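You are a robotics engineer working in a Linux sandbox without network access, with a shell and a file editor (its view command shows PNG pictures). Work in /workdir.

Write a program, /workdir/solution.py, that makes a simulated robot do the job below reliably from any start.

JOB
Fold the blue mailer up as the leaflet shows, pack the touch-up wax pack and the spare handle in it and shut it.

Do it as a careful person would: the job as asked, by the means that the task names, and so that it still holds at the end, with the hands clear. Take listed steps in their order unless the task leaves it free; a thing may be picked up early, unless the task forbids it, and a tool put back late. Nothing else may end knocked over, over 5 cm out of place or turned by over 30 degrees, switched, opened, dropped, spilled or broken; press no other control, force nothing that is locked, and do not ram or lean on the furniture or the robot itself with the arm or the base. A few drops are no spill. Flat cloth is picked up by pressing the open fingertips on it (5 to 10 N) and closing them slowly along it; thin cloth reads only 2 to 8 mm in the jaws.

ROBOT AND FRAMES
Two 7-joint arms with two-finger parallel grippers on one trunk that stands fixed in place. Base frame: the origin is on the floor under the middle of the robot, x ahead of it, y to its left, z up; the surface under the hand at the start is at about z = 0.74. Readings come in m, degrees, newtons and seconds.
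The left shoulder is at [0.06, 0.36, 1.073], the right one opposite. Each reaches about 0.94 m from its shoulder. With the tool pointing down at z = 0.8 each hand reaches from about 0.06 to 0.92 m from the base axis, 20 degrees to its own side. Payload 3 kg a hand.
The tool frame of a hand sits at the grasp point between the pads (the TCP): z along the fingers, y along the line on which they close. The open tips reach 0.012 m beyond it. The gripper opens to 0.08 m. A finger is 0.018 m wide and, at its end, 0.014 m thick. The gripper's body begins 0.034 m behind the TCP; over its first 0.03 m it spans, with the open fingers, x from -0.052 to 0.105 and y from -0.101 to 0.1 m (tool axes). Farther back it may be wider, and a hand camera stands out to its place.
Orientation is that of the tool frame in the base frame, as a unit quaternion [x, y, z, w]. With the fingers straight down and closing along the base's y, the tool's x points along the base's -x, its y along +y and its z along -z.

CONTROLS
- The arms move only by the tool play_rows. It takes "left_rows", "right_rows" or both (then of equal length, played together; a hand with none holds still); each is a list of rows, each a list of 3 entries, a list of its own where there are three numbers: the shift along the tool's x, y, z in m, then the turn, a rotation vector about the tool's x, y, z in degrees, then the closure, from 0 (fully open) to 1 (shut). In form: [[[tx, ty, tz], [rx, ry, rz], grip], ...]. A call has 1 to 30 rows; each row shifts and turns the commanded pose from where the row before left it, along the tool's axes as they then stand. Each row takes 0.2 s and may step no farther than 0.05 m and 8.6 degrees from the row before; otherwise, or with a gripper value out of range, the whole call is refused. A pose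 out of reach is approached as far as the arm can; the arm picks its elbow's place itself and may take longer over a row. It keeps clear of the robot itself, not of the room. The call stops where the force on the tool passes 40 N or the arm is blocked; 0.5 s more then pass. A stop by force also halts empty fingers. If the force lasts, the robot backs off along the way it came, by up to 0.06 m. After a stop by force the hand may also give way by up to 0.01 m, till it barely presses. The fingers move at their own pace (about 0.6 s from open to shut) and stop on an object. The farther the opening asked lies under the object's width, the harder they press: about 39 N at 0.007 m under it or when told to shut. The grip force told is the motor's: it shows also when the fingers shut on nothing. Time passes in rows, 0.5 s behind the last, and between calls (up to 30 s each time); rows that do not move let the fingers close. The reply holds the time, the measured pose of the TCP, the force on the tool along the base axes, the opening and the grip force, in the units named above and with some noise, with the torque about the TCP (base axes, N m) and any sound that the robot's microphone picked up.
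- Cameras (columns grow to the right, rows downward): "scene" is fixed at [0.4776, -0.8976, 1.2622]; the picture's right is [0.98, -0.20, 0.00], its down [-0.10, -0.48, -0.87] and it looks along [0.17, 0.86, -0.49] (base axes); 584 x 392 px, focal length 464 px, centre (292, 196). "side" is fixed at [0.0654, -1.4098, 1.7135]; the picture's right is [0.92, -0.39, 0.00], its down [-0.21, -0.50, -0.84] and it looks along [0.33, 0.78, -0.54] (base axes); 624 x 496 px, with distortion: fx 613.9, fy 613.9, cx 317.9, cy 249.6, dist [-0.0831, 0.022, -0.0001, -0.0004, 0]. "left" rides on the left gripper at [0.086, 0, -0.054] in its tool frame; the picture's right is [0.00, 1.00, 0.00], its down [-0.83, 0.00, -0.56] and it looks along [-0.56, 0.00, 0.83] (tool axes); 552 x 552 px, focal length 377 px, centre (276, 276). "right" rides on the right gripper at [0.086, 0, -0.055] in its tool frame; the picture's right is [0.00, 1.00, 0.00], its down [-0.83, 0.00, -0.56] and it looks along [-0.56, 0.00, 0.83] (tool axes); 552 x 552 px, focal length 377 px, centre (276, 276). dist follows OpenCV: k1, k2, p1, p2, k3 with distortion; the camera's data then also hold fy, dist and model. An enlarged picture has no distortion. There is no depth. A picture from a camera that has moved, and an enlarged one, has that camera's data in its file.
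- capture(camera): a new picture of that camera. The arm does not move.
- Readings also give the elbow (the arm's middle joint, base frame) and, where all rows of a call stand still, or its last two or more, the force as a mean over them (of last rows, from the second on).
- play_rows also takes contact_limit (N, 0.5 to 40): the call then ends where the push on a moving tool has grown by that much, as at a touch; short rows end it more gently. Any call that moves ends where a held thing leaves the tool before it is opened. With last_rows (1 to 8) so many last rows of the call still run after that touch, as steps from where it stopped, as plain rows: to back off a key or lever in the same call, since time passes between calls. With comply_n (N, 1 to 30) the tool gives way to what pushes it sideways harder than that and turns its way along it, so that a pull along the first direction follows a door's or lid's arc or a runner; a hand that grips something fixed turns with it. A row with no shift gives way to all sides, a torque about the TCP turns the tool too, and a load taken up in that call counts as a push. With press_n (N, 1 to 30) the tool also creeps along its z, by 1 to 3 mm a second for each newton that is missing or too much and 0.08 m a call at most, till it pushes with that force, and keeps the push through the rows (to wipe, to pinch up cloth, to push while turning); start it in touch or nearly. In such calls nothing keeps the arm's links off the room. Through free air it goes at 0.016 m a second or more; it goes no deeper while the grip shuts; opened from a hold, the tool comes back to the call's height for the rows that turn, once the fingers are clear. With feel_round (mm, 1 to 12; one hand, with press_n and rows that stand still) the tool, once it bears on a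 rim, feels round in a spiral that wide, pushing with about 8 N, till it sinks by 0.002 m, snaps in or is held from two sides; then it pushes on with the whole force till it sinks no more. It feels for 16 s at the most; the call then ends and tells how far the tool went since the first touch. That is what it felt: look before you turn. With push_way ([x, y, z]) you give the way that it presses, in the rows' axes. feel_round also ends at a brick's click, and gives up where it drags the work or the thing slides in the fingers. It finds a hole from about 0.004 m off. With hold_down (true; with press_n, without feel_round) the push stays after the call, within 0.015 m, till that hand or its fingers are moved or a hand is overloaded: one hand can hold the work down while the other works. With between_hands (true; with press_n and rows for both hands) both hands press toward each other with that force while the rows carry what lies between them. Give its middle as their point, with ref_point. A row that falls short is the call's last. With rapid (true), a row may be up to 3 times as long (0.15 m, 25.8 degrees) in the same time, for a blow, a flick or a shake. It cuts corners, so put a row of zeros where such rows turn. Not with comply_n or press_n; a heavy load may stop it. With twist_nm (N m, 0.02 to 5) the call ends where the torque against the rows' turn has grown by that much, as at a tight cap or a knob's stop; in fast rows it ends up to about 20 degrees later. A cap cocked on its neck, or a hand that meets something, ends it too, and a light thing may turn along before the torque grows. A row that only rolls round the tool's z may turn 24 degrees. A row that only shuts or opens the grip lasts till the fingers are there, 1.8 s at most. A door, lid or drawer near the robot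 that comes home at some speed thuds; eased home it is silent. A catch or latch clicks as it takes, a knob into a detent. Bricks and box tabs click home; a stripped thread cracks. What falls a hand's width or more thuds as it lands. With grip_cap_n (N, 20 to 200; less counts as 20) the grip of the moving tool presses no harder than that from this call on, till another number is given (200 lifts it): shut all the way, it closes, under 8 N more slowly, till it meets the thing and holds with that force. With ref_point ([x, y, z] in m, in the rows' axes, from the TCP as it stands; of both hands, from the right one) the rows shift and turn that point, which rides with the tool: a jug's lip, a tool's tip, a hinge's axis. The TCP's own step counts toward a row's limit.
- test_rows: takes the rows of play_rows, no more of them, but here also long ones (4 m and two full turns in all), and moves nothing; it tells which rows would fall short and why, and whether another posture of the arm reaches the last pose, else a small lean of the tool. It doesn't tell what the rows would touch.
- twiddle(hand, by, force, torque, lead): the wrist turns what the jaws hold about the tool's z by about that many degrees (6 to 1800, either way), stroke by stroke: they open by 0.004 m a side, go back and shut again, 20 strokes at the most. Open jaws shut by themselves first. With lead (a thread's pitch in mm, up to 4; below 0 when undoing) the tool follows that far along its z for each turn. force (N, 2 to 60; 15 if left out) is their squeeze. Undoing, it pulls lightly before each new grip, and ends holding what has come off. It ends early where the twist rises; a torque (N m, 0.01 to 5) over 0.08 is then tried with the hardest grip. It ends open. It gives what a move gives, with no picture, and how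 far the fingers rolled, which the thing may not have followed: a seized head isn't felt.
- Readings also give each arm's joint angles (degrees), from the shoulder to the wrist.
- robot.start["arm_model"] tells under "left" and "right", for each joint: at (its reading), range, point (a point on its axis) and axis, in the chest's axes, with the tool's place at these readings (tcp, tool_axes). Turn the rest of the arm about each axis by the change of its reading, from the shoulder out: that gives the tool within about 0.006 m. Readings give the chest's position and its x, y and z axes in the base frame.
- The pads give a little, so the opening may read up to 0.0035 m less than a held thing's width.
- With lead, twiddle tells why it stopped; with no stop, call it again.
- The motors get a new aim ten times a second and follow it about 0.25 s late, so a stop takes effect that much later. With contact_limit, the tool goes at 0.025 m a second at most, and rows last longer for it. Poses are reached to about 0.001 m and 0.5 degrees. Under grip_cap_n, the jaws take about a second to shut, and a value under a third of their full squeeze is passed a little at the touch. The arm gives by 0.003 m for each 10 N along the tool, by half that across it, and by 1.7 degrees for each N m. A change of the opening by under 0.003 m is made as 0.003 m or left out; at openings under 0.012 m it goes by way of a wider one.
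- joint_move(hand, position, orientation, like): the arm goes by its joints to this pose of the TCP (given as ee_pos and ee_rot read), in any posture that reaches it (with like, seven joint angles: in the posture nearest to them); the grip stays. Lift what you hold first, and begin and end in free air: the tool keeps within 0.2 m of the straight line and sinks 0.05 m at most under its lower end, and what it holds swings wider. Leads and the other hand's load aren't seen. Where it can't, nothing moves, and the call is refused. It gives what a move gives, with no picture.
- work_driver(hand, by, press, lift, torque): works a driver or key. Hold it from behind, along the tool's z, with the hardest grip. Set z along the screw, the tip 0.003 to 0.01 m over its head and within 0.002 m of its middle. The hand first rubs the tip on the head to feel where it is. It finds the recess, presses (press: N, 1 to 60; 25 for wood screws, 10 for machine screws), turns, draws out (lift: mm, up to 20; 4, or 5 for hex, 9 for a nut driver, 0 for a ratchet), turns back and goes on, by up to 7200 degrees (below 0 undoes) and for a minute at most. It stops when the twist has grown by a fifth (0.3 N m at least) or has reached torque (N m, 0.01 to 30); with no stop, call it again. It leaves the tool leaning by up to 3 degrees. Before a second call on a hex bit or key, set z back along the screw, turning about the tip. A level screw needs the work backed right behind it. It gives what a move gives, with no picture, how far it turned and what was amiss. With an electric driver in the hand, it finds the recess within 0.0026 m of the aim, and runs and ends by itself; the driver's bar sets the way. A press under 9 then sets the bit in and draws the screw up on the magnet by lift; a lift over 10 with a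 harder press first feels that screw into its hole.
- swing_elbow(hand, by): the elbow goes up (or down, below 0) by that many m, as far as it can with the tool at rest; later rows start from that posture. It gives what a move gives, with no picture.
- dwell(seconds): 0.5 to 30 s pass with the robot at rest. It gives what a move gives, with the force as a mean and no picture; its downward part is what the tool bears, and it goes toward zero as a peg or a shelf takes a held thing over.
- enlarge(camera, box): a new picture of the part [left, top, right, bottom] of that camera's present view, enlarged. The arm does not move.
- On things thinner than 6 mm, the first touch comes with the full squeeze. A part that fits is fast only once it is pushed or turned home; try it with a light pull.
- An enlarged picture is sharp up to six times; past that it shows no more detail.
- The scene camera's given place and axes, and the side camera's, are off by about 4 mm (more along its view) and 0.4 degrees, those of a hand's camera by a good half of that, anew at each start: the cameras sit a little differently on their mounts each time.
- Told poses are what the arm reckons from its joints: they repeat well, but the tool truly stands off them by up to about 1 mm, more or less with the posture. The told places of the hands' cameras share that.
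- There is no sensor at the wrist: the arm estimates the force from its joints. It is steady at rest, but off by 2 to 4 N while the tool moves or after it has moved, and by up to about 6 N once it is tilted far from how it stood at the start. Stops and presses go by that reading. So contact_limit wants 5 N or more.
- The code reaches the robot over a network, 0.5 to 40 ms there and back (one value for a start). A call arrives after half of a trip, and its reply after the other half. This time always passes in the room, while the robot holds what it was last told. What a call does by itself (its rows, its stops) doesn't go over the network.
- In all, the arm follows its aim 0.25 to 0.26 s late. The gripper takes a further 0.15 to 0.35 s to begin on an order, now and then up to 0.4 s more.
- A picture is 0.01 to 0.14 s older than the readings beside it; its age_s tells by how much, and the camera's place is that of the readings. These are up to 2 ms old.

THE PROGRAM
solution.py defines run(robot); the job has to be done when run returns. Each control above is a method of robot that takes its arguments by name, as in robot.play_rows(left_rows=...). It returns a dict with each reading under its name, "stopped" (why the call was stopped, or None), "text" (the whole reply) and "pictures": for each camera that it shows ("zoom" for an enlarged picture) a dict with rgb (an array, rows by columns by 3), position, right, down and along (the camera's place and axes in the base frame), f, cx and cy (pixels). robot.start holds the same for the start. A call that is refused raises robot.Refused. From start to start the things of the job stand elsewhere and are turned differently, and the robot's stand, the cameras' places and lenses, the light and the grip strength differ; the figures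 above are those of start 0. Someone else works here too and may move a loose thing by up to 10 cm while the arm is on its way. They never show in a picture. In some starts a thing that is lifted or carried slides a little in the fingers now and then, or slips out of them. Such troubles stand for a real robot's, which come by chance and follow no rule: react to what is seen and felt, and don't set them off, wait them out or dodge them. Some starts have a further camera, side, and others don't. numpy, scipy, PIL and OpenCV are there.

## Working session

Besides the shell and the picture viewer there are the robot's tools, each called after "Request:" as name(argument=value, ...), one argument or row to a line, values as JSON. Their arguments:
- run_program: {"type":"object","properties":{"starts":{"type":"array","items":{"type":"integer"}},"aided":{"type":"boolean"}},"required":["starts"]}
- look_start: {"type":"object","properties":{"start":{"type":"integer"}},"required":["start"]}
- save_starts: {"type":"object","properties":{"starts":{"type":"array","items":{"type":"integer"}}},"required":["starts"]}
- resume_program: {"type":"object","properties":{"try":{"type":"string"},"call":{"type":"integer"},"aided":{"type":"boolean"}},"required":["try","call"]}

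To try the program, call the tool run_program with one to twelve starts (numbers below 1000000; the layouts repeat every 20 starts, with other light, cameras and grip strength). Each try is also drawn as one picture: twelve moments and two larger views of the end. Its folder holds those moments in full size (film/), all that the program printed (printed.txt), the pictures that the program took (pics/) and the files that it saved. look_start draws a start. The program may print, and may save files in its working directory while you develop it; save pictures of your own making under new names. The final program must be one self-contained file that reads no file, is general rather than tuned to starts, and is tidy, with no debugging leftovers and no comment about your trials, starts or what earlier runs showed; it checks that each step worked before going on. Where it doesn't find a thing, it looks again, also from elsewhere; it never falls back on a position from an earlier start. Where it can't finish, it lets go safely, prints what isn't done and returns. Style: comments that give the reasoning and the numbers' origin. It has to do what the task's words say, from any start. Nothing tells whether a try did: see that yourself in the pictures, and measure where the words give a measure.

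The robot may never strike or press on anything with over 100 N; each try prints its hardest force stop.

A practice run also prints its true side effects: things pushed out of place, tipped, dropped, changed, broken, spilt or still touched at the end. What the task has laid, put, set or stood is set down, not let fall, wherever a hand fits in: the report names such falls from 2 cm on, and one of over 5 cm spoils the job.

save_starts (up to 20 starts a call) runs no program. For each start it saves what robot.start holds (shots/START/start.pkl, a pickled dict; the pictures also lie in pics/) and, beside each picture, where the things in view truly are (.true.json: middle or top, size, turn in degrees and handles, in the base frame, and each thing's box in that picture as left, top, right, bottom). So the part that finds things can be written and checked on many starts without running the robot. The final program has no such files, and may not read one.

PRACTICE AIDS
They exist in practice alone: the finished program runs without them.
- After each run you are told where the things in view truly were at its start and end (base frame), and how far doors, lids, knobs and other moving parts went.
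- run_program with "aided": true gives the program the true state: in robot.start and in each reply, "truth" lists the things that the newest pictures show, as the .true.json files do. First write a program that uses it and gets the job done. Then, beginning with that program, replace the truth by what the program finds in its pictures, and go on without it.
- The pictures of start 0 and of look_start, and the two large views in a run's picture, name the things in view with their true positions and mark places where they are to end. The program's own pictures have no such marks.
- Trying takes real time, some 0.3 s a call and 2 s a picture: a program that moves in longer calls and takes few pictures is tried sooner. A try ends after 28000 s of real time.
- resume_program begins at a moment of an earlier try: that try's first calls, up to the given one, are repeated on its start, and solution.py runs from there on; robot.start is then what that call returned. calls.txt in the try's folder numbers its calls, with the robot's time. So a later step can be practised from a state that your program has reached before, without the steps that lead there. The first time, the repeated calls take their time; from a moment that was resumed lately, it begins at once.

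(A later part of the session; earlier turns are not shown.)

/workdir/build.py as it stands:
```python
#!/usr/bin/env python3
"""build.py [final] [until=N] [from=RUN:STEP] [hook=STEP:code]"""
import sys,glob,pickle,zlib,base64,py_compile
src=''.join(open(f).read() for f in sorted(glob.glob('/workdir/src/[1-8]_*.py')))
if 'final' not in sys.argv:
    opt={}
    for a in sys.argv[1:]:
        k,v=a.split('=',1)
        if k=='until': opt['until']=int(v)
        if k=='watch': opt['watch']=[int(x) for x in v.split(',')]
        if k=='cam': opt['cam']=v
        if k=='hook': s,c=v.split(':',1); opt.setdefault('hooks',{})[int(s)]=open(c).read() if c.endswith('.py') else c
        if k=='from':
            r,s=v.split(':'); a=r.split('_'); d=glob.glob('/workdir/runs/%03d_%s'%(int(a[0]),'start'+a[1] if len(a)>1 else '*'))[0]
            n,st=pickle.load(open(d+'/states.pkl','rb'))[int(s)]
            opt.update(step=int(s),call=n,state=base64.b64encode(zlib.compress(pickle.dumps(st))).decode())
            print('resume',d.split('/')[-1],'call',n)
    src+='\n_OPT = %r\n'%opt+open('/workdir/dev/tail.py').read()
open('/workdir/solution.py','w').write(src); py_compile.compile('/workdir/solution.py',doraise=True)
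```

Request:
run_program(
  starts=[310,311,312,313,314,315,316,317,318,319],
)

```text
start 310: the program ran to its end; ended at 1042 s after 628 calls; force stops 0; side effects: none; picture: runs/091_start310/film.png
truly, at the start (base frame, m): blue mailer middle [0.719, -0.121, 0.741], turned 117.0 degrees; touch-up wax pack middle [0.651, -0.392, 0.749], turned -32.0 degrees; blue mailer inside top [0.716, -0.123, 0.743], turned 117.0 degrees; spare handle middle [0.641, 0.242, 0.749], turned 126.0 degrees; blue mailer left lid wing middle [0.616, -0.29, 0.741], turned to 0.0 degrees (shut 90.0, open 0.0); blue mailer left back ear middle [0.696, -0.26, 0.741], turned to 0.0 degrees (shut 90.0, open 0.0); blue mailer tuck flap middle [0.499, -0.232, 0.741], turned to -0.0 degrees (shut 90.0, open 0.0); blue mailer lid middle [0.57, -0.196, 0.741], turned to -0.0 degrees (shut 90.0, open 0.0); blue mailer back wall middle [0.644, -0.159, 0.741], turned to -0.0 degrees (shut 90.0, open 0.0); blue mailer left wall top middle [0.79, -0.262, 0.741], turned to 0.0 degrees (shut 90.0, open 0.0); blue mailer left outer wall middle [0.775, -0.232, 0.741], turned to -0.0 degrees (shut 90.0, open 0.0); blue mailer left inner wall middle [0.805, -0.292, 0.741], turned to 0.0 degrees (shut 90.0, open 0.0); blue mailer right inner wall middle [0.634, 0.05, 0.741], turned to 0.0 degrees (shut 90.0, open 0.0); blue mailer right lid wing middle [0.523, -0.103, 0.741], turned to 0.0 degrees (shut 90.0, open 0.0); blue mailer right wall top middle [0.649, 0.02, 0.741], turned to 0.0 degrees (shut 90.0, open 0.0); blue mailer right back ear middle [0.594, -0.057, 0.741], turned to 0.0 degrees (shut 90.0, open 0.0)
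truly, at the end (base frame, m): blue mailer middle [0.635, -0.001, 0.741], turned -89.0 degrees; touch-up wax pack middle [0.645, -0.003, 0.752], turned 91.0 degrees; blue mailer inside top [0.639, -0.001, 0.743], turned -89.0 degrees; spare handle middle [0.609, 0.0, 0.752], turned 86.0 degrees; blue mailer right wall top middle [0.636, -0.092, 0.803], turned to 88.1 degrees (shut 90.0, open 0.0); blue mailer left wall top middle [0.634, 0.089, 0.803], turned to 89.2 degrees (shut 90.0, open 0.0); blue mailer right back ear middle [0.665, -0.091, 0.77], turned to 89.5 degrees (shut 90.0, open 0.0); blue mailer left back ear middle [0.663, 0.089, 0.77], turned to 89.5 degrees (shut 90.0, open 0.0); blue mailer right lid wing middle [0.637, -0.082, 0.778], turned to 93.3 degrees (shut 90.0, open 0.0); blue mailer left lid wing middle [0.635, 0.08, 0.778], turned to 91.2 degrees (shut 90.0, open 0.0); blue mailer right outer wall middle [0.636, -0.095, 0.772], turned to 89.5 degrees (shut 90.0, open 0.0); blue mailer right inner wall middle [0.636, -0.088, 0.773], turned to 91.2 degrees (shut 90.0, open 0.0); blue mailer left outer wall middle [0.634, 0.092, 0.772], turned to 89.5 degrees (shut 90.0, open 0.0); blue mailer left inner wall middle [0.634, 0.085, 0.773], turned to 90.1 degrees (shut 90.0, open 0.0); blue mailer right front ear middle [0.605, -0.092, 0.771], turned to 89.5 degrees (shut 90.0, open 0.0); blue mailer lid middle [0.635, -0.001, 0.8], turned to 91.3 degrees (shut 90.0, open 0.0)
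truly, parts that move: blue mailer left lid wing turns from 90 (shut) to 0 (open) degrees: 0 at the start, 0 to 158.9 on the way, 91.2 at the end; blue mailer left back ear turns from 90 (shut) to 0 (open) degrees: 0 at the start, -27.7 to 148.7 on the way, 89.5 at the end; blue mailer tuck flap turns from 90 (shut) to 0 (open) degrees: -0 at the start, -2.3 to 116.8 on the way, 88.3 at the end; blue mailer lid turns from 90 (shut) to 0 (open) degrees: -0 at the start, -106.7 to 91.3 on the way, 91.3 at the end; blue mailer back wall turns from 90 (shut) to 0 (open) degrees: -0 at the start, -0 to 148 on the way, 91.2 at the end; blue mailer left wall top turns from 90 (shut) to 0 (open) degrees: 0 at the start, 0 to 99.3 on the way, 89.2 at the end; blue mailer left outer wall turns from 90 (shut) to 0 (open) degrees: -0 at the start, -0 to 90.4 on the way, 89.5 at the end; blue mailer left inner wall turns from 90 (shut) to 0 (open) degrees: 0 at the start, 0 to 105.4 on the way, 90.1 at the end
packing the handle: the jaws missed the handle
The mailer is folded, packed and shut.

start 311: the program ran to its end; ended at 997 s after 605 calls; force stops 0; side effects: none; picture: runs/091_start311/film.png
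truly, at the start (base frame, m): blue mailer middle [0.641, -0.158, 0.741], turned 30.0 degrees; touch-up wax pack middle [0.599, -0.393, 0.749], turned -61.0 degrees; blue mailer inside top [0.639, -0.155, 0.743], turned 30.0 degrees; spare handle middle [0.656, 0.278, 0.749], turned 118.0 degrees; blue mailer left inner wall middle [0.475, -0.253, 0.741], turned to -0.0 degrees (shut 90.0, open 0.0); blue mailer left wall top middle [0.504, -0.236, 0.741], turned to -0.0 degrees (shut 90.0, open 0.0); blue mailer left outer wall middle [0.533, -0.22, 0.741], turned to -0.0 degrees (shut 90.0, open 0.0); blue mailer left front ear middle [0.583, -0.287, 0.741], turned to -0.0 degrees (shut 90.0, open 0.0); blue mailer left back ear middle [0.501, -0.142, 0.741], turned to 0.0 degrees (shut 90.0, open 0.0); blue mailer tuck flap middle [0.519, 0.056, 0.741], turned to -0.0 degrees (shut 90.0, open 0.0); blue mailer front wall middle [0.683, -0.231, 0.741], turned to 0.0 degrees (shut 90.0, open 0.0); blue mailer right lid wing middle [0.649, 0.039, 0.741], turned to 0.0 degrees (shut 90.0, open 0.0); blue mailer lid middle [0.558, -0.013, 0.741], turned to -0.0 degrees (shut 90.0, open 0.0); blue mailer left lid wing middle [0.467, -0.064, 0.741], turned to 0.0 degrees (shut 90.0, open 0.0); blue mailer back wall middle [0.599, -0.085, 0.741], turned to -0.0 degrees (shut 90.0, open 0.0); blue mailer right back ear middle [0.699, -0.03, 0.741], turned to 0.0 degrees (shut 90.0, open 0.0)
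truly, at the end (base frame, m): blue mailer middle [0.642, -0.003, 0.741], turned -90.0 degrees; touch-up wax pack middle [0.667, -0.008, 0.752], turned 90.0 degrees; blue mailer inside top [0.646, -0.003, 0.743], turned -90.0 degrees; spare handle middle [0.632, 0.0, 0.752], turned 92.0 degrees; blue mailer right wall top middle [0.641, -0.094, 0.803], turned to 88.0 degrees (shut 90.0, open 0.0); blue mailer left wall top middle [0.642, 0.087, 0.803], turned to 88.7 degrees (shut 90.0, open 0.0); blue mailer right back ear middle [0.671, -0.094, 0.77], turned to 89.5 degrees (shut 90.0, open 0.0); blue mailer left back ear middle [0.672, 0.087, 0.77], turned to 89.5 degrees (shut 90.0, open 0.0); blue mailer right lid wing middle [0.642, -0.084, 0.778], turned to 93.5 degrees (shut 90.0, open 0.0); blue mailer left lid wing middle [0.643, 0.078, 0.778], turned to 92.4 degrees (shut 90.0, open 0.0); blue mailer right outer wall middle [0.641, -0.097, 0.772], turned to 89.5 degrees (shut 90.0, open 0.0); blue mailer left outer wall middle [0.642, 0.09, 0.772], turned to 89.5 degrees (shut 90.0, open 0.0); blue mailer right inner wall middle [0.641, -0.09, 0.773], turned to 91.3 degrees (shut 90.0, open 0.0); blue mailer left inner wall middle [0.642, 0.083, 0.773], turned to 90.6 degrees (shut 90.0, open 0.0); blue mailer right front ear middle [0.611, -0.093, 0.771], turned to 89.5 degrees (shut 90.0, open 0.0); blue mailer left front ear middle [0.612, 0.087, 0.771], turned to 89.5 degrees (shut 90.0, open 0.0)
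truly, parts that move: blue mailer left inner wall turns from 90 (shut) to 0 (open) degrees: -0 at the start, -0 to 105.8 on the way, 90.6 at the end; blue mailer left wall top turns from 90 (shut) to 0 (open) degrees: -0 at the start, -0.2 to 99.4 on the way, 88.7 at the end; blue mailer left outer wall turns from 90 (shut) to 0 (open) degrees: -0 at the start, -1.4 to 90.4 on the way, 89.5 at the end; blue mailer left front ear turns from 90 (shut) to 0 (open) degrees: -0 at the start, -0 to 153.6 on the way, 89.5 at the end; blue mailer left back ear turns from 90 (shut) to 0 (open) degrees: 0 at the start, -27.6 to 151.6 on the way, 89.5 at the end; blue mailer tuck flap turns from 90 (shut) to 0 (open) degrees: -0 at the start, -2.2 to 116.9 on the way, 88.3 at the end; blue mailer front wall turns from 90 (shut) to 0 (open) degrees: 0 at the start, 0 to 133.4 on the way, 89.2 at the end; blue mailer right lid wing turns from 90 (shut) to 0 (open) degrees: 0 at the start, -0.3 to 162.6 on the way, 93.5 at the end
The mailer is folded, packed and shut.

start 312: the program ran to its end; ended at 1012 s after 609 calls; force stops 0; side effects: none; picture: runs/091_start312/film.png
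truly, at the start (base frame, m): blue mailer middle [0.593, -0.059, 0.741], turned -67.0 degrees; touch-up wax pack middle [0.524, -0.449, 0.749], turned -76.0 degrees; blue mailer inside top [0.597, -0.058, 0.743], turned -67.0 degrees; spare handle middle [0.656, 0.232, 0.749], turned 56.0 degrees; blue mailer right front ear middle [0.56, -0.196, 0.741], turned to -0.0 degrees (shut 90.0, open 0.0); blue mailer left lid wing middle [0.708, 0.102, 0.741], turned to 0.0 degrees (shut 90.0, open 0.0); blue mailer left back ear middle [0.626, 0.078, 0.741], turned to 0.0 degrees (shut 90.0, open 0.0); blue mailer front wall middle [0.515, -0.091, 0.741], turned to 0.0 degrees (shut 90.0, open 0.0); blue mailer left inner wall middle [0.52, 0.117, 0.741], turned to 0.0 degrees (shut 90.0, open 0.0); blue mailer left wall top middle [0.532, 0.087, 0.741], turned to 0.0 degrees (shut 90.0, open 0.0); blue mailer left outer wall middle [0.545, 0.055, 0.741], turned to -0.0 degrees (shut 90.0, open 0.0); blue mailer right outer wall middle [0.641, -0.174, 0.741], turned to -0.0 degrees (shut 90.0, open 0.0); blue mailer right wall top middle [0.654, -0.205, 0.741], turned to 0.0 degrees (shut 90.0, open 0.0); blue mailer right inner wall middle [0.666, -0.236, 0.741], turned to 0.0 degrees (shut 90.0, open 0.0); blue mailer lid middle [0.748, 0.005, 0.741], turned to -0.0 degrees (shut 90.0, open 0.0); blue mailer back wall middle [0.671, -0.027, 0.741], turned to -0.0 degrees (shut 90.0, open 0.0)
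truly, at the end (base frame, m): blue mailer middle [0.602, 0.0, 0.741], turned -89.0 degrees; touch-up wax pack middle [0.629, -0.004, 0.752], turned 90.0 degrees; blue mailer inside top [0.606, 0.0, 0.743], turned -89.0 degrees; spare handle middle [0.594, 0.002, 0.752], turned 89.0 degrees; blue mailer right wall top middle [0.603, -0.09, 0.803], turned to 88.3 degrees (shut 90.0, open 0.0); blue mailer left wall top middle [0.601, 0.09, 0.803], turned to 88.7 degrees (shut 90.0, open 0.0); blue mailer right back ear middle [0.632, -0.09, 0.77], turned to 89.5 degrees (shut 90.0, open 0.0); blue mailer left back ear middle [0.63, 0.091, 0.77], turned to 89.5 degrees (shut 90.0, open 0.0); blue mailer right lid wing middle [0.603, -0.08, 0.778], turned to 94.6 degrees (shut 90.0, open 0.0); blue mailer left lid wing middle [0.602, 0.083, 0.778], turned to 89.2 degrees (shut 90.0, open 0.0); blue mailer right outer wall middle [0.603, -0.093, 0.772], turned to 89.5 degrees (shut 90.0, open 0.0); blue mailer right inner wall middle [0.603, -0.086, 0.773], turned to 91.0 degrees (shut 90.0, open 0.0); blue mailer left outer wall middle [0.601, 0.094, 0.772], turned to 89.5 degrees (shut 90.0, open 0.0); blue mailer left inner wall middle [0.601, 0.087, 0.773], turned to 90.6 degrees (shut 90.0, open 0.0); blue mailer right front ear middle [0.572, -0.09, 0.771], turned to 89.5 degrees (shut 90.0, open 0.0); blue mailer lid middle [0.602, 0.0, 0.8], turned to 91.3 degrees (shut 90.0, open 0.0)
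truly, parts that move: blue mailer right front ear turns from 90 (shut) to 0 (open) degrees: -0 at the start, -0.6 to 150.7 on the way, 89.5 at the end; blue mailer left lid wing turns from 90 (shut) to 0 (open) degrees: 0 at the start, -0.1 to 155.8 on the way, 89.2 at the end; blue mailer left back ear turns from 90 (shut) to 0 (open) degrees: 0 at the start, -27.9 to 150.7 on the way, 89.5 at the end; blue mailer front wall turns from 90 (shut) to 0 (open) degrees: 0 at the start, 0 to 134.6 on the way, 89.2 at the end; blue mailer left inner wall turns from 90 (shut) to 0 (open) degrees: 0 at the start, 0 to 103.5 on the way, 90.6 at the end; blue mailer left wall top turns from 90 (shut) to 0 (open) degrees: 0 at the start, -0.2 to 98.1 on the way, 88.7 at the end; blue mailer left outer wall turns from 90 (shut) to 0 (open) degrees: -0 at the start, -0.3 to 90.4 on the way, 89.5 at the end; blue mailer right outer wall turns from 90 (shut) to 0 (open) degrees: -0 at the start, -0.1 to 90.4 on the way, 89.5 at the end
The mailer is folded, packed and shut.

start 313: the program ran to its end; ended at 1006 s after 608 calls; force stops 0; side effects: none; picture: runs/091_start313/film.png
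truly, at the start (base frame, m): blue mailer middle [0.615, -0.113, 0.741], turned -167.0 degrees; touch-up wax pack middle [0.705, -0.484, 0.749], turned 38.0 degrees; blue mailer inside top [0.616, -0.117, 0.743], turned -167.0 degrees; spare handle middle [0.554, 0.245, 0.749], turned -91.0 degrees; blue mailer right lid wing middle [0.551, -0.3, 0.741], turned to 0.0 degrees (shut 90.0, open 0.0); blue mailer right back ear middle [0.523, -0.219, 0.741], turned to 0.0 degrees (shut 90.0, open 0.0); blue mailer lid middle [0.653, -0.276, 0.741], turned to -0.0 degrees (shut 90.0, open 0.0); blue mailer tuck flap middle [0.671, -0.353, 0.741], turned to -0.0 degrees (shut 90.0, open 0.0); blue mailer left front ear middle [0.707, -0.006, 0.741], turned to -0.0 degrees (shut 90.0, open 0.0); blue mailer back wall middle [0.634, -0.195, 0.741], turned to -0.0 degrees (shut 90.0, open 0.0); blue mailer front wall middle [0.596, -0.031, 0.741], turned to 0.0 degrees (shut 90.0, open 0.0); blue mailer right outer wall middle [0.494, -0.141, 0.741], turned to -0.0 degrees (shut 90.0, open 0.0); blue mailer right wall top middle [0.462, -0.148, 0.741], turned to -0.0 degrees (shut 90.0, open 0.0); blue mailer right inner wall middle [0.429, -0.156, 0.741], turned to -0.0 degrees (shut 90.0, open 0.0); blue mailer left lid wing middle [0.755, -0.253, 0.741], turned to 0.0 degrees (shut 90.0, open 0.0); blue mailer left outer wall middle [0.736, -0.085, 0.741], turned to -0.0 degrees (shut 90.0, open 0.0)
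truly, at the end (base frame, m): blue mailer middle [0.599, -0.001, 0.741], turned -90.0 degrees; touch-up wax pack middle [0.625, -0.001, 0.752], turned 90.0 degrees; blue mailer inside top [0.603, -0.001, 0.743], turned -90.0 degrees; spare handle middle [0.59, 0.002, 0.752], turned 91.0 degrees; blue mailer right wall top middle [0.6, -0.091, 0.803], turned to 88.5 degrees (shut 90.0, open 0.0); blue mailer left wall top middle [0.599, 0.09, 0.803], turned to 88.5 degrees (shut 90.0, open 0.0); blue mailer right back ear middle [0.629, -0.091, 0.77], turned to 89.5 degrees (shut 90.0, open 0.0); blue mailer left back ear middle [0.629, 0.09, 0.77], turned to 89.5 degrees (shut 90.0, open 0.0); blue mailer right lid wing middle [0.6, -0.081, 0.778], turned to 93.9 degrees (shut 90.0, open 0.0); blue mailer left lid wing middle [0.6, 0.081, 0.778], turned to 92.2 degrees (shut 90.0, open 0.0); blue mailer right outer wall middle [0.6, -0.094, 0.772], turned to 89.5 degrees (shut 90.0, open 0.0); blue mailer left outer wall middle [0.599, 0.093, 0.772], turned to 89.5 degrees (shut 90.0, open 0.0); blue mailer right inner wall middle [0.6, -0.087, 0.773], turned to 90.8 degrees (shut 90.0, open 0.0); blue mailer left inner wall middle [0.599, 0.086, 0.773], turned to 90.9 degrees (shut 90.0, open 0.0); blue mailer right front ear middle [0.569, -0.091, 0.771], turned to 89.5 degrees (shut 90.0, open 0.0); blue mailer left front ear middle [0.568, 0.09, 0.771], turned to 89.5 degrees (shut 90.0, open 0.0)
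truly, parts that move: blue mailer right lid wing turns from 90 (shut) to 0 (open) degrees: 0 at the start, -0.5 to 163.5 on the way, 93.9 at the end; blue mailer right back ear turns from 90 (shut) to 0 (open) degrees: 0 at the start, -29.4 to 156.1 on the way, 89.5 at the end; blue mailer lid turns from 90 (shut) to 0 (open) degrees: -0 at the start, -106.9 to 91.2 on the way, 91.2 at the end; blue mailer tuck flap turns from 90 (shut) to 0 (open) degrees: -0 at the start, -3.2 to 116.1 on the way, 88.4 at the end; blue mailer left front ear turns from 90 (shut) to 0 (open) degrees: -0 at the start, -0 to 151.2 on the way, 89.5 at the end; blue mailer back wall turns from 90 (shut) to 0 (open) degrees: -0 at the start, -0 to 148.8 on the way, 91.2 at the end; blue mailer front wall turns from 90 (shut) to 0 (open) degrees: 0 at the start, 0 to 133 on the way, 89.2 at the end; blue mailer right outer wall turns from 90 (shut) to 0 (open) degrees: -0 at the start, -1.4 to 90.4 on the way, 89.5 at the end
The mailer is folded, packed and shut.

start 314: the program ran to its end; ended at 1166 s after 715 calls; force stops 0; side effects: none; picture: runs/091_start314/film.png
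truly, at the start (base frame, m): blue mailer middle [0.644, -0.04, 0.741], turned -142.0 degrees; touch-up wax pack middle [0.649, -0.34, 0.749], turned 10.0 degrees; blue mailer inside top [0.647, -0.043, 0.743], turned -142.0 degrees; spare handle middle [0.91, 0.211, 0.749], turned 156.0 degrees; blue mailer right lid wing middle [0.664, -0.236, 0.741], turned to 0.0 degrees (shut 90.0, open 0.0); blue mailer right back ear middle [0.605, -0.175, 0.741], turned to 0.0 degrees (shut 90.0, open 0.0); blue mailer right wall top middle [0.519, -0.136, 0.741], turned to 0.0 degrees (shut 90.0, open 0.0); blue mailer lid middle [0.746, -0.172, 0.741], turned to -0.0 degrees (shut 90.0, open 0.0); blue mailer right outer wall middle [0.546, -0.116, 0.741], turned to -0.0 degrees (shut 90.0, open 0.0); blue mailer right inner wall middle [0.493, -0.157, 0.741], turned to 0.0 degrees (shut 90.0, open 0.0); blue mailer back wall middle [0.696, -0.107, 0.741], turned to -0.0 degrees (shut 90.0, open 0.0); blue mailer tuck flap middle [0.795, -0.235, 0.741], turned to -0.0 degrees (shut 90.0, open 0.0); blue mailer right front ear middle [0.503, -0.043, 0.741], turned to -0.0 degrees (shut 90.0, open 0.0); blue mailer left lid wing middle [0.829, -0.109, 0.741], turned to 0.0 degrees (shut 90.0, open 0.0); blue mailer left back ear middle [0.785, -0.036, 0.741], turned to 0.0 degrees (shut 90.0, open 0.0); blue mailer front wall middle [0.593, 0.027, 0.741], turned to 0.0 degrees (shut 90.0, open 0.0)
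truly, at the end (base frame, m): blue mailer middle [0.636, -0.002, 0.741], turned -91.0 degrees; touch-up wax pack middle [0.66, -0.006, 0.752], turned 88.0 degrees; blue mailer inside top [0.64, -0.002, 0.743], turned -91.0 degrees; spare handle middle [0.625, 0.0, 0.752], turned 89.0 degrees; blue mailer left wall top middle [0.638, 0.088, 0.803], turned to 88.2 degrees (shut 90.0, open 0.0); blue mailer right wall top middle [0.634, -0.092, 0.803], turned to 88.6 degrees (shut 90.0, open 0.0); blue mailer left back ear middle [0.667, 0.088, 0.77], turned to 89.5 degrees (shut 90.0, open 0.0); blue mailer right back ear middle [0.664, -0.092, 0.77], turned to 89.5 degrees (shut 90.0, open 0.0); blue mailer left lid wing middle [0.638, 0.079, 0.778], turned to 92.0 degrees (shut 90.0, open 0.0); blue mailer right lid wing middle [0.635, -0.083, 0.778], turned to 93.0 degrees (shut 90.0, open 0.0); blue mailer left outer wall middle [0.638, 0.092, 0.772], turned to 89.5 degrees (shut 90.0, open 0.0); blue mailer right outer wall middle [0.634, -0.095, 0.772], turned to 89.5 degrees (shut 90.0, open 0.0); blue mailer left inner wall middle [0.638, 0.085, 0.773], turned to 91.1 degrees (shut 90.0, open 0.0); blue mailer right inner wall middle [0.634, -0.088, 0.773], turned to 90.7 degrees (shut 90.0, open 0.0); blue mailer left front ear middle [0.607, 0.089, 0.771], turned to 89.5 degrees (shut 90.0, open 0.0); blue mailer right front ear middle [0.604, -0.091, 0.771], turned to 89.5 degrees (shut 90.0, open 0.0)
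truly, parts that move: blue mailer right lid wing turns from 90 (shut) to 0 (open) degrees: 0 at the start, -0.2 to 161.7 on the way, 93 at the end; blue mailer right back ear turns from 90 (shut) to 0 (open) degrees: 0 at the start, -27.5 to 152.7 on the way, 89.5 at the end; blue mailer right wall top turns from 90 (shut) to 0 (open) degrees: 0 at the start, -0.2 to 97.1 on the way, 88.6 at the end; blue mailer lid turns from 90 (shut) to 0 (open) degrees: -0 at the start, -106.5 to 91 on the way, 90.9 at the end; blue mailer right outer wall turns from 90 (shut) to 0 (open) degrees: -0 at the start, -0.5 to 90.4 on the way, 89.5 at the end; blue mailer right inner wall turns from 90 (shut) to 0 (open) degrees: 0 at the start, 0 to 108.9 on the way, 90.7 at the end; blue mailer back wall turns from 90 (shut) to 0 (open) degrees: -0 at the start, -0 to 147.9 on the way, 91.2 at the end; blue mailer tuck flap turns from 90 (shut) to 0 (open) degrees: -0 at the start, -1.4 to 115.2 on the way, 88.6 at the end
setting the handle aside: the jaws missed the handle
setting the handle aside: the jaws missed the handle
setting the handle aside: the jaws missed the handle
The mailer is folded, packed and shut.

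start 315: the program ran to its end; ended at 1206 s after 722 calls; force stops 0; side effects: none; picture: runs/091_start315/film.png
truly, at the start (base frame, m): blue mailer middle [0.694, -0.038, 0.741], turned 135.0 degrees; touch-up wax pack middle [0.878, -0.341, 0.749], turned 117.0 degrees; blue mailer inside top [0.691, -0.04, 0.743], turned 135.0 degrees; spare handle middle [0.771, 0.381, 0.749], turned 7.0 degrees; blue mailer left lid wing middle [0.65, -0.23, 0.741], turned to 0.0 degrees (shut 90.0, open 0.0); blue mailer right inner wall middle [0.558, 0.097, 0.741], turned to 0.0 degrees (shut 90.0, open 0.0); blue mailer lid middle [0.576, -0.157, 0.741], turned to -0.0 degrees (shut 90.0, open 0.0); blue mailer right front ear middle [0.672, 0.102, 0.741], turned to -0.0 degrees (shut 90.0, open 0.0); blue mailer tuck flap middle [0.52, -0.213, 0.741], turned to -0.0 degrees (shut 90.0, open 0.0); blue mailer left back ear middle [0.716, -0.177, 0.741], turned to 0.0 degrees (shut 90.0, open 0.0); blue mailer right wall top middle [0.582, 0.074, 0.741], turned to 0.0 degrees (shut 90.0, open 0.0); blue mailer back wall middle [0.634, -0.098, 0.741], turned to -0.0 degrees (shut 90.0, open 0.0); blue mailer right outer wall middle [0.606, 0.05, 0.741], turned to -0.0 degrees (shut 90.0, open 0.0); blue mailer left outer wall middle [0.782, -0.125, 0.741], turned to -0.0 degrees (shut 90.0, open 0.0); blue mailer right lid wing middle [0.502, -0.083, 0.741], turned to 0.0 degrees (shut 90.0, open 0.0); blue mailer left wall top middle [0.806, -0.149, 0.741], turned to 0.0 degrees (shut 90.0, open 0.0)
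truly, at the end (base frame, m): blue mailer middle [0.638, -0.001, 0.741], turned -89.0 degrees; touch-up wax pack middle [0.665, -0.003, 0.752], turned -92.0 degrees; blue mailer inside top [0.642, 0.0, 0.743], turned -89.0 degrees; spare handle middle [0.63, 0.002, 0.752], turned 87.0 degrees; blue mailer right wall top middle [0.639, -0.091, 0.803], turned to 89.1 degrees (shut 90.0, open 0.0); blue mailer left wall top middle [0.637, 0.09, 0.803], turned to 88.0 degrees (shut 90.0, open 0.0); blue mailer right back ear middle [0.669, -0.09, 0.77], turned to 89.5 degrees (shut 90.0, open 0.0); blue mailer left back ear middle [0.667, 0.09, 0.77], turned to 89.5 degrees (shut 90.0, open 0.0); blue mailer right lid wing middle [0.64, -0.081, 0.778], turned to 94.1 degrees (shut 90.0, open 0.0); blue mailer left lid wing middle [0.638, 0.081, 0.778], turned to 91.2 degrees (shut 90.0, open 0.0); blue mailer right outer wall middle [0.639, -0.094, 0.772], turned to 89.5 degrees (shut 90.0, open 0.0); blue mailer left outer wall middle [0.637, 0.093, 0.772], turned to 89.5 degrees (shut 90.0, open 0.0); blue mailer right inner wall middle [0.639, -0.087, 0.773], turned to 90.2 degrees (shut 90.0, open 0.0); blue mailer left inner wall middle [0.637, 0.086, 0.773], turned to 91.3 degrees (shut 90.0, open 0.0); blue mailer right front ear middle [0.609, -0.091, 0.771], turned to 89.5 degrees (shut 90.0, open 0.0); blue mailer left front ear middle [0.607, 0.089, 0.771], turned to 89.5 degrees (shut 90.0, open 0.0)
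truly, parts that move: blue mailer left lid wing turns from 90 (shut) to 0 (open) degrees: 0 at the start, -0.3 to 158.9 on the way, 91.2 at the end; blue mailer right inner wall turns from 90 (shut) to 0 (open) degrees: 0 at the start, 0 to 99.6 on the way, 90.2 at the end; blue mailer lid turns from 90 (shut) to 0 (open) degrees: -0 at the start, -105.7 to 91.3 on the way, 91.3 at the end; blue mailer right front ear turns from 90 (shut) to 0 (open) degrees: -0 at the start, -0 to 153.2 on the way, 89.5 at the end; blue mailer tuck flap turns from 90 (shut) to 0 (open) degrees: -0 at the start, -2.3 to 118.5 on the way, 88.3 at the end; blue mailer left back ear turns from 90 (shut) to 0 (open) degrees: 0 at the start, -27.9 to 147.9 on the way, 89.5 at the end; blue mailer right wall top turns from 90 (shut) to 0 (open) degrees: 0 at the start, -0.1 to 97.7 on the way, 89.1 at the end; blue mailer back wall turns from 90 (shut) to 0 (open) degrees: -0 at the start, -0 to 148.4 on the way, 91.2 at the end
starting the back wall: stopped in row 13 (right hand): the force on the tool changed by as much as was asked; the commanded pose now lies on the row's line, as far along as the tool got
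packing the wax pack: stopped in row 15 (right hand): the held thing left the tool; the commanded pose is now the measured one
packing the handle: stopped in row 4 (left hand): the held thing left the tool; the commanded pose is now the measured one
The mailer is folded, packed and shut.

start 316: the program ran to its end; ended at 1058 s after 652 calls; force stops 0; side effects: none; picture: runs/091_start316/film.png
truly, at the start (base frame, m): blue mailer middle [0.646, -0.15, 0.741], turned -111.0 degrees; touch-up wax pack middle [0.704, -0.405, 0.749], turned 20.0 degrees; blue mailer inside top [0.65, -0.151, 0.743], turned -111.0 degrees; spare handle middle [0.593, 0.145, 0.749], turned -134.0 degrees; blue mailer left front ear middle [0.61, -0.014, 0.741], turned to -0.0 degrees (shut 90.0, open 0.0); blue mailer right inner wall middle [0.576, -0.328, 0.741], turned to 0.0 degrees (shut 90.0, open 0.0); blue mailer right wall top middle [0.588, -0.297, 0.741], turned to 0.0 degrees (shut 90.0, open 0.0); blue mailer right outer wall middle [0.601, -0.265, 0.741], turned to -0.0 degrees (shut 90.0, open 0.0); blue mailer left inner wall middle [0.716, 0.028, 0.741], turned to 0.0 degrees (shut 90.0, open 0.0); blue mailer right front ear middle [0.527, -0.225, 0.741], turned to -0.0 degrees (shut 90.0, open 0.0); blue mailer left wall top middle [0.704, -0.003, 0.741], turned to 0.0 degrees (shut 90.0, open 0.0); blue mailer left outer wall middle [0.691, -0.035, 0.741], turned to -0.0 degrees (shut 90.0, open 0.0); blue mailer right back ear middle [0.682, -0.286, 0.741], turned to 0.0 degrees (shut 90.0, open 0.0); blue mailer front wall middle [0.568, -0.119, 0.741], turned to 0.0 degrees (shut 90.0, open 0.0); blue mailer right lid wing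 middle [0.764, -0.309, 0.741], turned to 0.0 degrees (shut 90.0, open 0.0); blue mailer back wall middle [0.725, -0.181, 0.741], turned to -0.0 degrees (shut 90.0, open 0.0)
truly, at the end (base frame, m): blue mailer middle [0.642, -0.003, 0.741], turned -91.0 degrees; touch-up wax pack middle [0.668, -0.003, 0.752], turned 90.0 degrees; blue mailer inside top [0.646, -0.003, 0.743], turned -91.0 degrees; spare handle middle [0.632, 0.001, 0.752], turned 90.0 degrees; blue mailer left wall top middle [0.644, 0.088, 0.803], turned to 88.4 degrees (shut 90.0, open 0.0); blue mailer right wall top middle [0.64, -0.093, 0.803], turned to 89.7 degrees (shut 90.0, open 0.0); blue mailer left back ear middle [0.673, 0.087, 0.77], turned to 89.5 degrees (shut 90.0, open 0.0); blue mailer right back ear middle [0.67, -0.093, 0.77], turned to 89.5 degrees (shut 90.0, open 0.0); blue mailer left lid wing middle [0.645, 0.078, 0.778], turned to 93.3 degrees (shut 90.0, open 0.0); blue mailer right lid wing middle [0.641, -0.083, 0.778], turned to 93.0 degrees (shut 90.0, open 0.0); blue mailer left outer wall middle [0.644, 0.091, 0.772], turned to 89.5 degrees (shut 90.0, open 0.0); blue mailer right outer wall middle [0.64, -0.096, 0.772], turned to 89.5 degrees (shut 90.0, open 0.0); blue mailer left inner wall middle [0.644, 0.084, 0.773], turned to 90.9 degrees (shut 90.0, open 0.0); blue mailer right inner wall middle [0.64, -0.089, 0.773], turned to 89.7 degrees (shut 90.0, open 0.0); blue mailer left front ear middle [0.613, 0.088, 0.771], turned to 89.5 degrees (shut 90.0, open 0.0); blue mailer right front ear middle [0.61, -0.092, 0.771], turned to 89.5 degrees (shut 90.0, open 0.0)
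truly, parts that move: blue mailer left front ear turns from 90 (shut) to 0 (open) degrees: -0 at the start, -0 to 150 on the way, 89.5 at the end; blue mailer right inner wall turns from 90 (shut) to 0 (open) degrees: 0 at the start, 0 to 99.6 on the way, 89.7 at the end; blue mailer right wall top turns from 90 (shut) to 0 (open) degrees: 0 at the start, -0.2 to 94.5 on the way, 89.7 at the end; blue mailer right outer wall turns from 90 (shut) to 0 (open) degrees: -0 at the start, -1 to 90.4 on the way, 89.5 at the end; blue mailer left inner wall turns from 90 (shut) to 0 (open) degrees: 0 at the start, 0 to 107.8 on the way, 90.9 at the end; blue mailer right front ear turns from 90 (shut) to 0 (open) degrees: -0 at the start, -0 to 151.7 on the way, 89.5 at the end; blue mailer left wall top turns from 90 (shut) to 0 (open) degrees: 0 at the start, 0 to 98.8 on the way, 88.4 at the end; blue mailer left outer wall turns from 90 (shut) to 0 (open) degrees: -0 at the start, -0.1 to 90.4 on the way, 89.5 at the end
The mailer is folded, packed and shut.

start 317: the program ran to its end; ended at 1041 s after 632 calls; force stops 0; side effects: none; picture: runs/091_start317/film.png
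truly, at the start (base frame, m): blue mailer middle [0.561, -0.113, 0.741], turned -79.0 degrees; touch-up wax pack middle [0.794, -0.278, 0.749], turned 121.0 degrees; blue mailer inside top [0.565, -0.112, 0.743], turned -79.0 degrees; spare handle middle [0.777, 0.221, 0.749], turned -84.0 degrees; blue mailer left inner wall middle [0.525, 0.074, 0.741], turned to 0.0 degrees (shut 90.0, open 0.0); blue mailer left wall top middle [0.532, 0.042, 0.741], turned to 0.0 degrees (shut 90.0, open 0.0); blue mailer left back ear middle [0.621, 0.014, 0.741], turned to 0.0 degrees (shut 90.0, open 0.0); blue mailer left outer wall middle [0.538, 0.009, 0.741], turned to -0.0 degrees (shut 90.0, open 0.0); blue mailer left lid wing middle [0.706, 0.021, 0.741], turned to 0.0 degrees (shut 90.0, open 0.0); blue mailer left front ear middle [0.458, -0.017, 0.741], turned to -0.0 degrees (shut 90.0, open 0.0); blue mailer back wall middle [0.644, -0.097, 0.741], turned to -0.0 degrees (shut 90.0, open 0.0); blue mailer lid middle [0.726, -0.082, 0.741], turned to -0.0 degrees (shut 90.0, open 0.0); blue mailer tuck flap middle [0.804, -0.067, 0.741], turned to -0.0 degrees (shut 90.0, open 0.0)
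truly, at the end (base frame, m): blue mailer middle [0.6, -0.005, 0.741], turned -90.0 degrees; touch-up wax pack middle [0.625, -0.008, 0.752], turned -92.0 degrees; blue mailer inside top [0.604, -0.005, 0.743], turned -90.0 degrees; spare handle middle [0.59, -0.004, 0.752], turned 88.0 degrees; blue mailer left wall top middle [0.6, 0.085, 0.803], turned to 88.1 degrees (shut 90.0, open 0.0); blue mailer right wall top middle [0.599, -0.095, 0.803], turned to 88.6 degrees (shut 90.0, open 0.0); blue mailer left back ear middle [0.63, 0.085, 0.77], turned to 89.5 degrees (shut 90.0, open 0.0); blue mailer right back ear middle [0.628, -0.095, 0.77], turned to 89.5 degrees (shut 90.0, open 0.0); blue mailer left lid wing middle [0.601, 0.076, 0.778], turned to 92.4 degrees (shut 90.0, open 0.0); blue mailer right lid wing middle [0.6, -0.086, 0.778], turned to 93.4 degrees (shut 90.0, open 0.0); blue mailer left outer wall middle [0.6, 0.088, 0.772], turned to 89.5 degrees (shut 90.0, open 0.0); blue mailer right outer wall middle [0.599, -0.099, 0.772], turned to 89.5 degrees (shut 90.0, open 0.0); blue mailer left inner wall middle [0.6, 0.081, 0.773], turned to 91.2 degrees (shut 90.0, open 0.0); blue mailer right inner wall middle [0.599, -0.092, 0.773], turned to 90.7 degrees (shut 90.0, open 0.0); blue mailer left front ear middle [0.57, 0.085, 0.771], turned to 89.5 degrees (shut 90.0, open 0.0); blue mailer right front ear middle [0.568, -0.095, 0.771], turned to 89.5 degrees (shut 90.0, open 0.0)
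truly, parts that move: blue mailer left inner wall turns from 90 (shut) to 0 (open) degrees: 0 at the start, 0 to 111.1 on the way, 91.2 at the end; blue mailer left wall top turns from 90 (shut) to 0 (open) degrees: 0 at the start, -0.1 to 98.8 on the way, 88.1 at the end; blue mailer left back ear turns from 90 (shut) to 0 (open) degrees: 0 at the start, -28.1 to 151.4 on the way, 89.5 at the end; blue mailer left outer wall turns from 90 (shut) to 0 (open) degrees: -0 at the start, -1 to 90.4 on the way, 89.5 at the end; blue mailer left lid wing turns from 90 (shut) to 0 (open) degrees: 0 at the start, -0.2 to 161 on the way, 92.4 at the end; blue mailer left front ear turns from 90 (shut) to 0 (open) degrees: -0 at the start, -0 to 152 on the way, 89.5 at the end; blue mailer back wall turns from 90 (shut) to 0 (open) degrees: -0 at the start, -0 to 148.5 on the way, 91.2 at the end; blue mailer lid turns from 90 (shut) to 0 (open) degrees: -0 at the start, -106.5 to 91.3 on the way, 91.3 at the end
The mailer is folded, packed and shut.

start 318: the program ran to its end; ended at 960 s after 572 calls; force stops 0; side effects: none; picture: runs/091_start318/film.png
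truly, at the start (base frame, m): blue mailer middle [0.621, -0.169, 0.741], turned -107.0 degrees; touch-up wax pack middle [0.806, -0.45, 0.749], turned 116.0 degrees; blue mailer inside top [0.625, -0.17, 0.743], turned -107.0 degrees; spare handle middle [0.691, 0.171, 0.749], turned -17.0 degrees; blue mailer right inner wall middle [0.567, -0.352, 0.741], turned to 0.0 degrees (shut 90.0, open 0.0); blue mailer right wall top middle [0.576, -0.32, 0.741], turned to 0.0 degrees (shut 90.0, open 0.0); blue mailer left inner wall middle [0.676, 0.014, 0.741], turned to 0.0 degrees (shut 90.0, open 0.0); blue mailer right outer wall middle [0.586, -0.288, 0.741], turned to -0.0 degrees (shut 90.0, open 0.0); blue mailer left wall top middle [0.666, -0.018, 0.741], turned to 0.0 degrees (shut 90.0, open 0.0); blue mailer right front ear middle [0.509, -0.254, 0.741], turned to -0.0 degrees (shut 90.0, open 0.0); blue mailer right back ear middle [0.669, -0.302, 0.741], turned to 0.0 degrees (shut 90.0, open 0.0); blue mailer left outer wall middle [0.657, -0.05, 0.741], turned to -0.0 degrees (shut 90.0, open 0.0); blue mailer left front ear middle [0.574, -0.036, 0.741], turned to -0.0 degrees (shut 90.0, open 0.0); blue mailer left back ear middle [0.733, -0.084, 0.741], turned to 0.0 degrees (shut 90.0, open 0.0); blue mailer right lid wing middle [0.752, -0.317, 0.741], turned to 0.0 degrees (shut 90.0, open 0.0); blue mailer front wall middle [0.541, -0.145, 0.741], turned to 0.0 degrees (shut 90.0, open 0.0)
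truly, at the end (base frame, m): blue mailer middle [0.635, 0.0, 0.741], turned -90.0 degrees; touch-up wax pack middle [0.66, -0.003, 0.752], turned 90.0 degrees; blue mailer inside top [0.639, 0.0, 0.743], turned -90.0 degrees; spare handle middle [0.625, 0.002, 0.752], turned 90.0 degrees; blue mailer right wall top middle [0.636, -0.091, 0.803], turned to 88.2 degrees (shut 90.0, open 0.0); blue mailer left wall top middle [0.635, 0.09, 0.803], turned to 89.6 degrees (shut 90.0, open 0.0); blue mailer right back ear middle [0.666, -0.09, 0.77], turned to 89.5 degrees (shut 90.0, open 0.0); blue mailer left back ear middle [0.664, 0.09, 0.77], turned to 89.5 degrees (shut 90.0, open 0.0); blue mailer right lid wing middle [0.637, -0.081, 0.778], turned to 93.4 degrees (shut 90.0, open 0.0); blue mailer left lid wing middle [0.636, 0.08, 0.778], turned to 93.4 degrees (shut 90.0, open 0.0); blue mailer right outer wall middle [0.636, -0.094, 0.772], turned to 89.5 degrees (shut 90.0, open 0.0); blue mailer left outer wall middle [0.635, 0.093, 0.772], turned to 89.5 degrees (shut 90.0, open 0.0); blue mailer right inner wall middle [0.636, -0.087, 0.773], turned to 91.1 degrees (shut 90.0, open 0.0); blue mailer left inner wall middle [0.635, 0.086, 0.773], turned to 89.7 degrees (shut 90.0, open 0.0); blue mailer right front ear middle [0.605, -0.091, 0.771], turned to 89.5 degrees (shut 90.0, open 0.0); blue mailer left front ear middle [0.604, 0.089, 0.771], turned to 89.5 degrees (shut 90.0, open 0.0)
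truly, parts that move: blue mailer right inner wall turns from 90 (shut) to 0 (open) degrees: 0 at the start, 0 to 110.9 on the way, 91.1 at the end; blue mailer right wall top turns from 90 (shut) to 0 (open) degrees: 0 at the start, -0.1 to 97.6 on the way, 88.2 at the end; blue mailer left inner wall turns from 90 (shut) to 0 (open) degrees: 0 at the start, 0 to 99.8 on the way, 89.7 at the end; blue mailer right outer wall turns from 90 (shut) to 0 (open) degrees: -0 at the start, -1.2 to 90.4 on the way, 89.5 at the end; blue mailer left wall top turns from 90 (shut) to 0 (open) degrees: 0 at the start, 0 to 99.4 on the way, 89.6 at the end; blue mailer right front ear turns from 90 (shut) to 0 (open) degrees: -0 at the start, -0 to 153 on the way, 89.5 at the end; blue mailer right back ear turns from 90 (shut) to 0 (open) degrees: 0 at the start, -26.5 to 152.7 on the way, 89.5 at the end; blue mailer left outer wall turns from 90 (shut) to 0 (open) degrees: -0 at the start, -0.2 to 90.4 on the way, 89.5 at the end
The mailer is folded, packed and shut.

start 319: the program ran to its end; ended at 981 s after 593 calls; force stops 0; side effects: none; picture: runs/091_start319/film.png
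truly, at the start (base frame, m): blue mailer middle [0.681, -0.153, 0.741], turned 5.0 degrees; touch-up wax pack middle [0.759, -0.361, 0.749], turned -13.0 degrees; blue mailer inside top [0.681, -0.149, 0.743], turned 5.0 degrees; spare handle middle [0.811, 0.333, 0.749], turned 105.0 degrees; blue mailer tuck flap middle [0.658, 0.093, 0.741], turned to -0.0 degrees (shut 90.0, open 0.0); blue mailer left front ear middle [0.576, -0.246, 0.741], turned to -0.0 degrees (shut 90.0, open 0.0); blue mailer left lid wing middle [0.561, 0.004, 0.741], turned to 0.0 degrees (shut 90.0, open 0.0); blue mailer lid middle [0.665, 0.014, 0.741], turned to -0.0 degrees (shut 90.0, open 0.0); blue mailer front wall middle [0.689, -0.237, 0.741], turned to 0.0 degrees (shut 90.0, open 0.0); blue mailer left wall top middle [0.524, -0.168, 0.741], turned to -0.0 degrees (shut 90.0, open 0.0); blue mailer left outer wall middle [0.558, -0.165, 0.741], turned to -0.0 degrees (shut 90.0, open 0.0); blue mailer left inner wall middle [0.491, -0.171, 0.741], turned to -0.0 degrees (shut 90.0, open 0.0); blue mailer right lid wing middle [0.769, 0.024, 0.741], turned to 0.0 degrees (shut 90.0, open 0.0); blue mailer left back ear middle [0.56, -0.081, 0.741], turned to 0.0 degrees (shut 90.0, open 0.0); blue mailer back wall middle [0.673, -0.069, 0.741], turned to -0.0 degrees (shut 90.0, open 0.0); blue mailer right front ear middle [0.802, -0.225, 0.741], turned to -0.0 degrees (shut 90.0, open 0.0)
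truly, at the end (base frame, m): blue mailer middle [0.65, -0.004, 0.741], turned -91.0 degrees; touch-up wax pack middle [0.677, -0.007, 0.752], turned 91.0 degrees; blue mailer inside top [0.654, -0.004, 0.743], turned -91.0 degrees; spare handle middle [0.641, -0.001, 0.752], turned 94.0 degrees; blue mailer right wall top middle [0.649, -0.094, 0.803], turned to 89.8 degrees (shut 90.0, open 0.0); blue mailer left wall top middle [0.651, 0.086, 0.803], turned to 89.6 degrees (shut 90.0, open 0.0); blue mailer right back ear middle [0.679, -0.094, 0.77], turned to 89.5 degrees (shut 90.0, open 0.0); blue mailer left back ear middle [0.681, 0.086, 0.77], turned to 89.5 degrees (shut 90.0, open 0.0); blue mailer right lid wing middle [0.651, -0.084, 0.778], turned to 93.8 degrees (shut 90.0, open 0.0); blue mailer left lid wing middle [0.652, 0.077, 0.778], turned to 93.4 degrees (shut 90.0, open 0.0); blue mailer right outer wall middle [0.649, -0.097, 0.772], turned to 89.5 degrees (shut 90.0, open 0.0); blue mailer left outer wall middle [0.651, 0.09, 0.772], turned to 89.5 degrees (shut 90.0, open 0.0); blue mailer right inner wall middle [0.65, -0.09, 0.773], turned to 89.5 degrees (shut 90.0, open 0.0); blue mailer left inner wall middle [0.651, 0.083, 0.773], turned to 89.7 degrees (shut 90.0, open 0.0); blue mailer left front ear middle [0.621, 0.087, 0.771], turned to 89.5 degrees (shut 90.0, open 0.0); blue mailer right front ear middle [0.619, -0.094, 0.771], turned to 89.5 degrees (shut 90.0, open 0.0)
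truly, parts that move: blue mailer tuck flap turns from 90 (shut) to 0 (open) degrees: -0 at the start, -2.4 to 119.1 on the way, 88.3 at the end; blue mailer left front ear turns from 90 (shut) to 0 (open) degrees: -0 at the start, -0 to 150.1 on the way, 89.5 at the end; blue mailer left lid wing turns from 90 (shut) to 0 (open) degrees: 0 at the start, -0.6 to 162.5 on the way, 93.4 at the end; blue mailer lid turns from 90 (shut) to 0 (open) degrees: -0 at the start, -105.9 to 91.3 on the way, 91.3 at the end; blue mailer front wall turns from 90 (shut) to 0 (open) degrees: 0 at the start, 0 to 134.1 on the way, 89.2 at the end; blue mailer left wall top turns from 90 (shut) to 0 (open) degrees: -0 at the start, -0.1 to 99.4 on the way, 89.6 at the end; blue mailer left outer wall turns from 90 (shut) to 0 (open) degrees: -0 at the start, -0.9 to 90.4 on the way, 89.5 at the end; blue mailer left inner wall turns from 90 (shut) to 0 (open) degrees: -0 at the start, -0 to 100.8 on the way, 89.7 at the end
The mailer is folded, packed and shut.
```

```bash
cd /workdir && ls runs | tail -15 && cp solution.py /tmp/sol_now.py && ./build.py final && cmp solution.py /tmp/sol_now.py && echo same && python3 x/lint.py; wc -l solution.py; for i in 310 311 312 313 314 315 316 317 318 319; do echo "== $i"; cat runs/091_start$i/printed.txt; done; ls runs/091_start311 runs/091_start311/film
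```

```text
087_start209
088_start209
089_start209
090_start205
090_start208
091_start310
091_start311
091_start312
091_start313
091_start314
091_start315
091_start316
091_start317
091_start318
091_start319
same
1941 lines
1940 solution.py
== 310
packing the handle: the jaws missed the handle
The mailer is folded, packed and shut.
== 311
The mailer is folded, packed and shut.
== 312
The mailer is folded, packed and shut.
== 313
The mailer is folded, packed and shut.
== 314
setting the handle aside: the jaws missed the handle
setting the handle aside: the jaws missed the handle
setting the handle aside: the jaws missed the handle
The mailer is folded, packed and shut.
== 315
starting the back wall: stopped in row 13 (right hand): the force on the tool changed by as much as was asked; the commanded pose now lies on the row's line, as far along as the tool got
packing the wax pack: stopped in row 15 (right hand): the held thing left the tool; the commanded pose is now the measured one
packing the handle: stopped in row 4 (left hand): the held thing left the tool; the commanded pose is now the measured one
The mailer is folded, packed and shut.
== 316
The mailer is folded, packed and shut.
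== 317
The mailer is folded, packed and shut.
== 318
The mailer is folded, packed and shut.
== 319
The mailer is folded, packed and shut.
runs/091_start311:
calls.txt
film
film.png
pics
printed.txt
solution.py

runs/091_start311/film:
00_0s.png
01_33s.png
02_72s.png
03_108s.png
04_158s.png
05_224s.png
06_318s.png
07_447s.png
08_622s.png
09_735s.png
10_859s.png
11_997s.png
```

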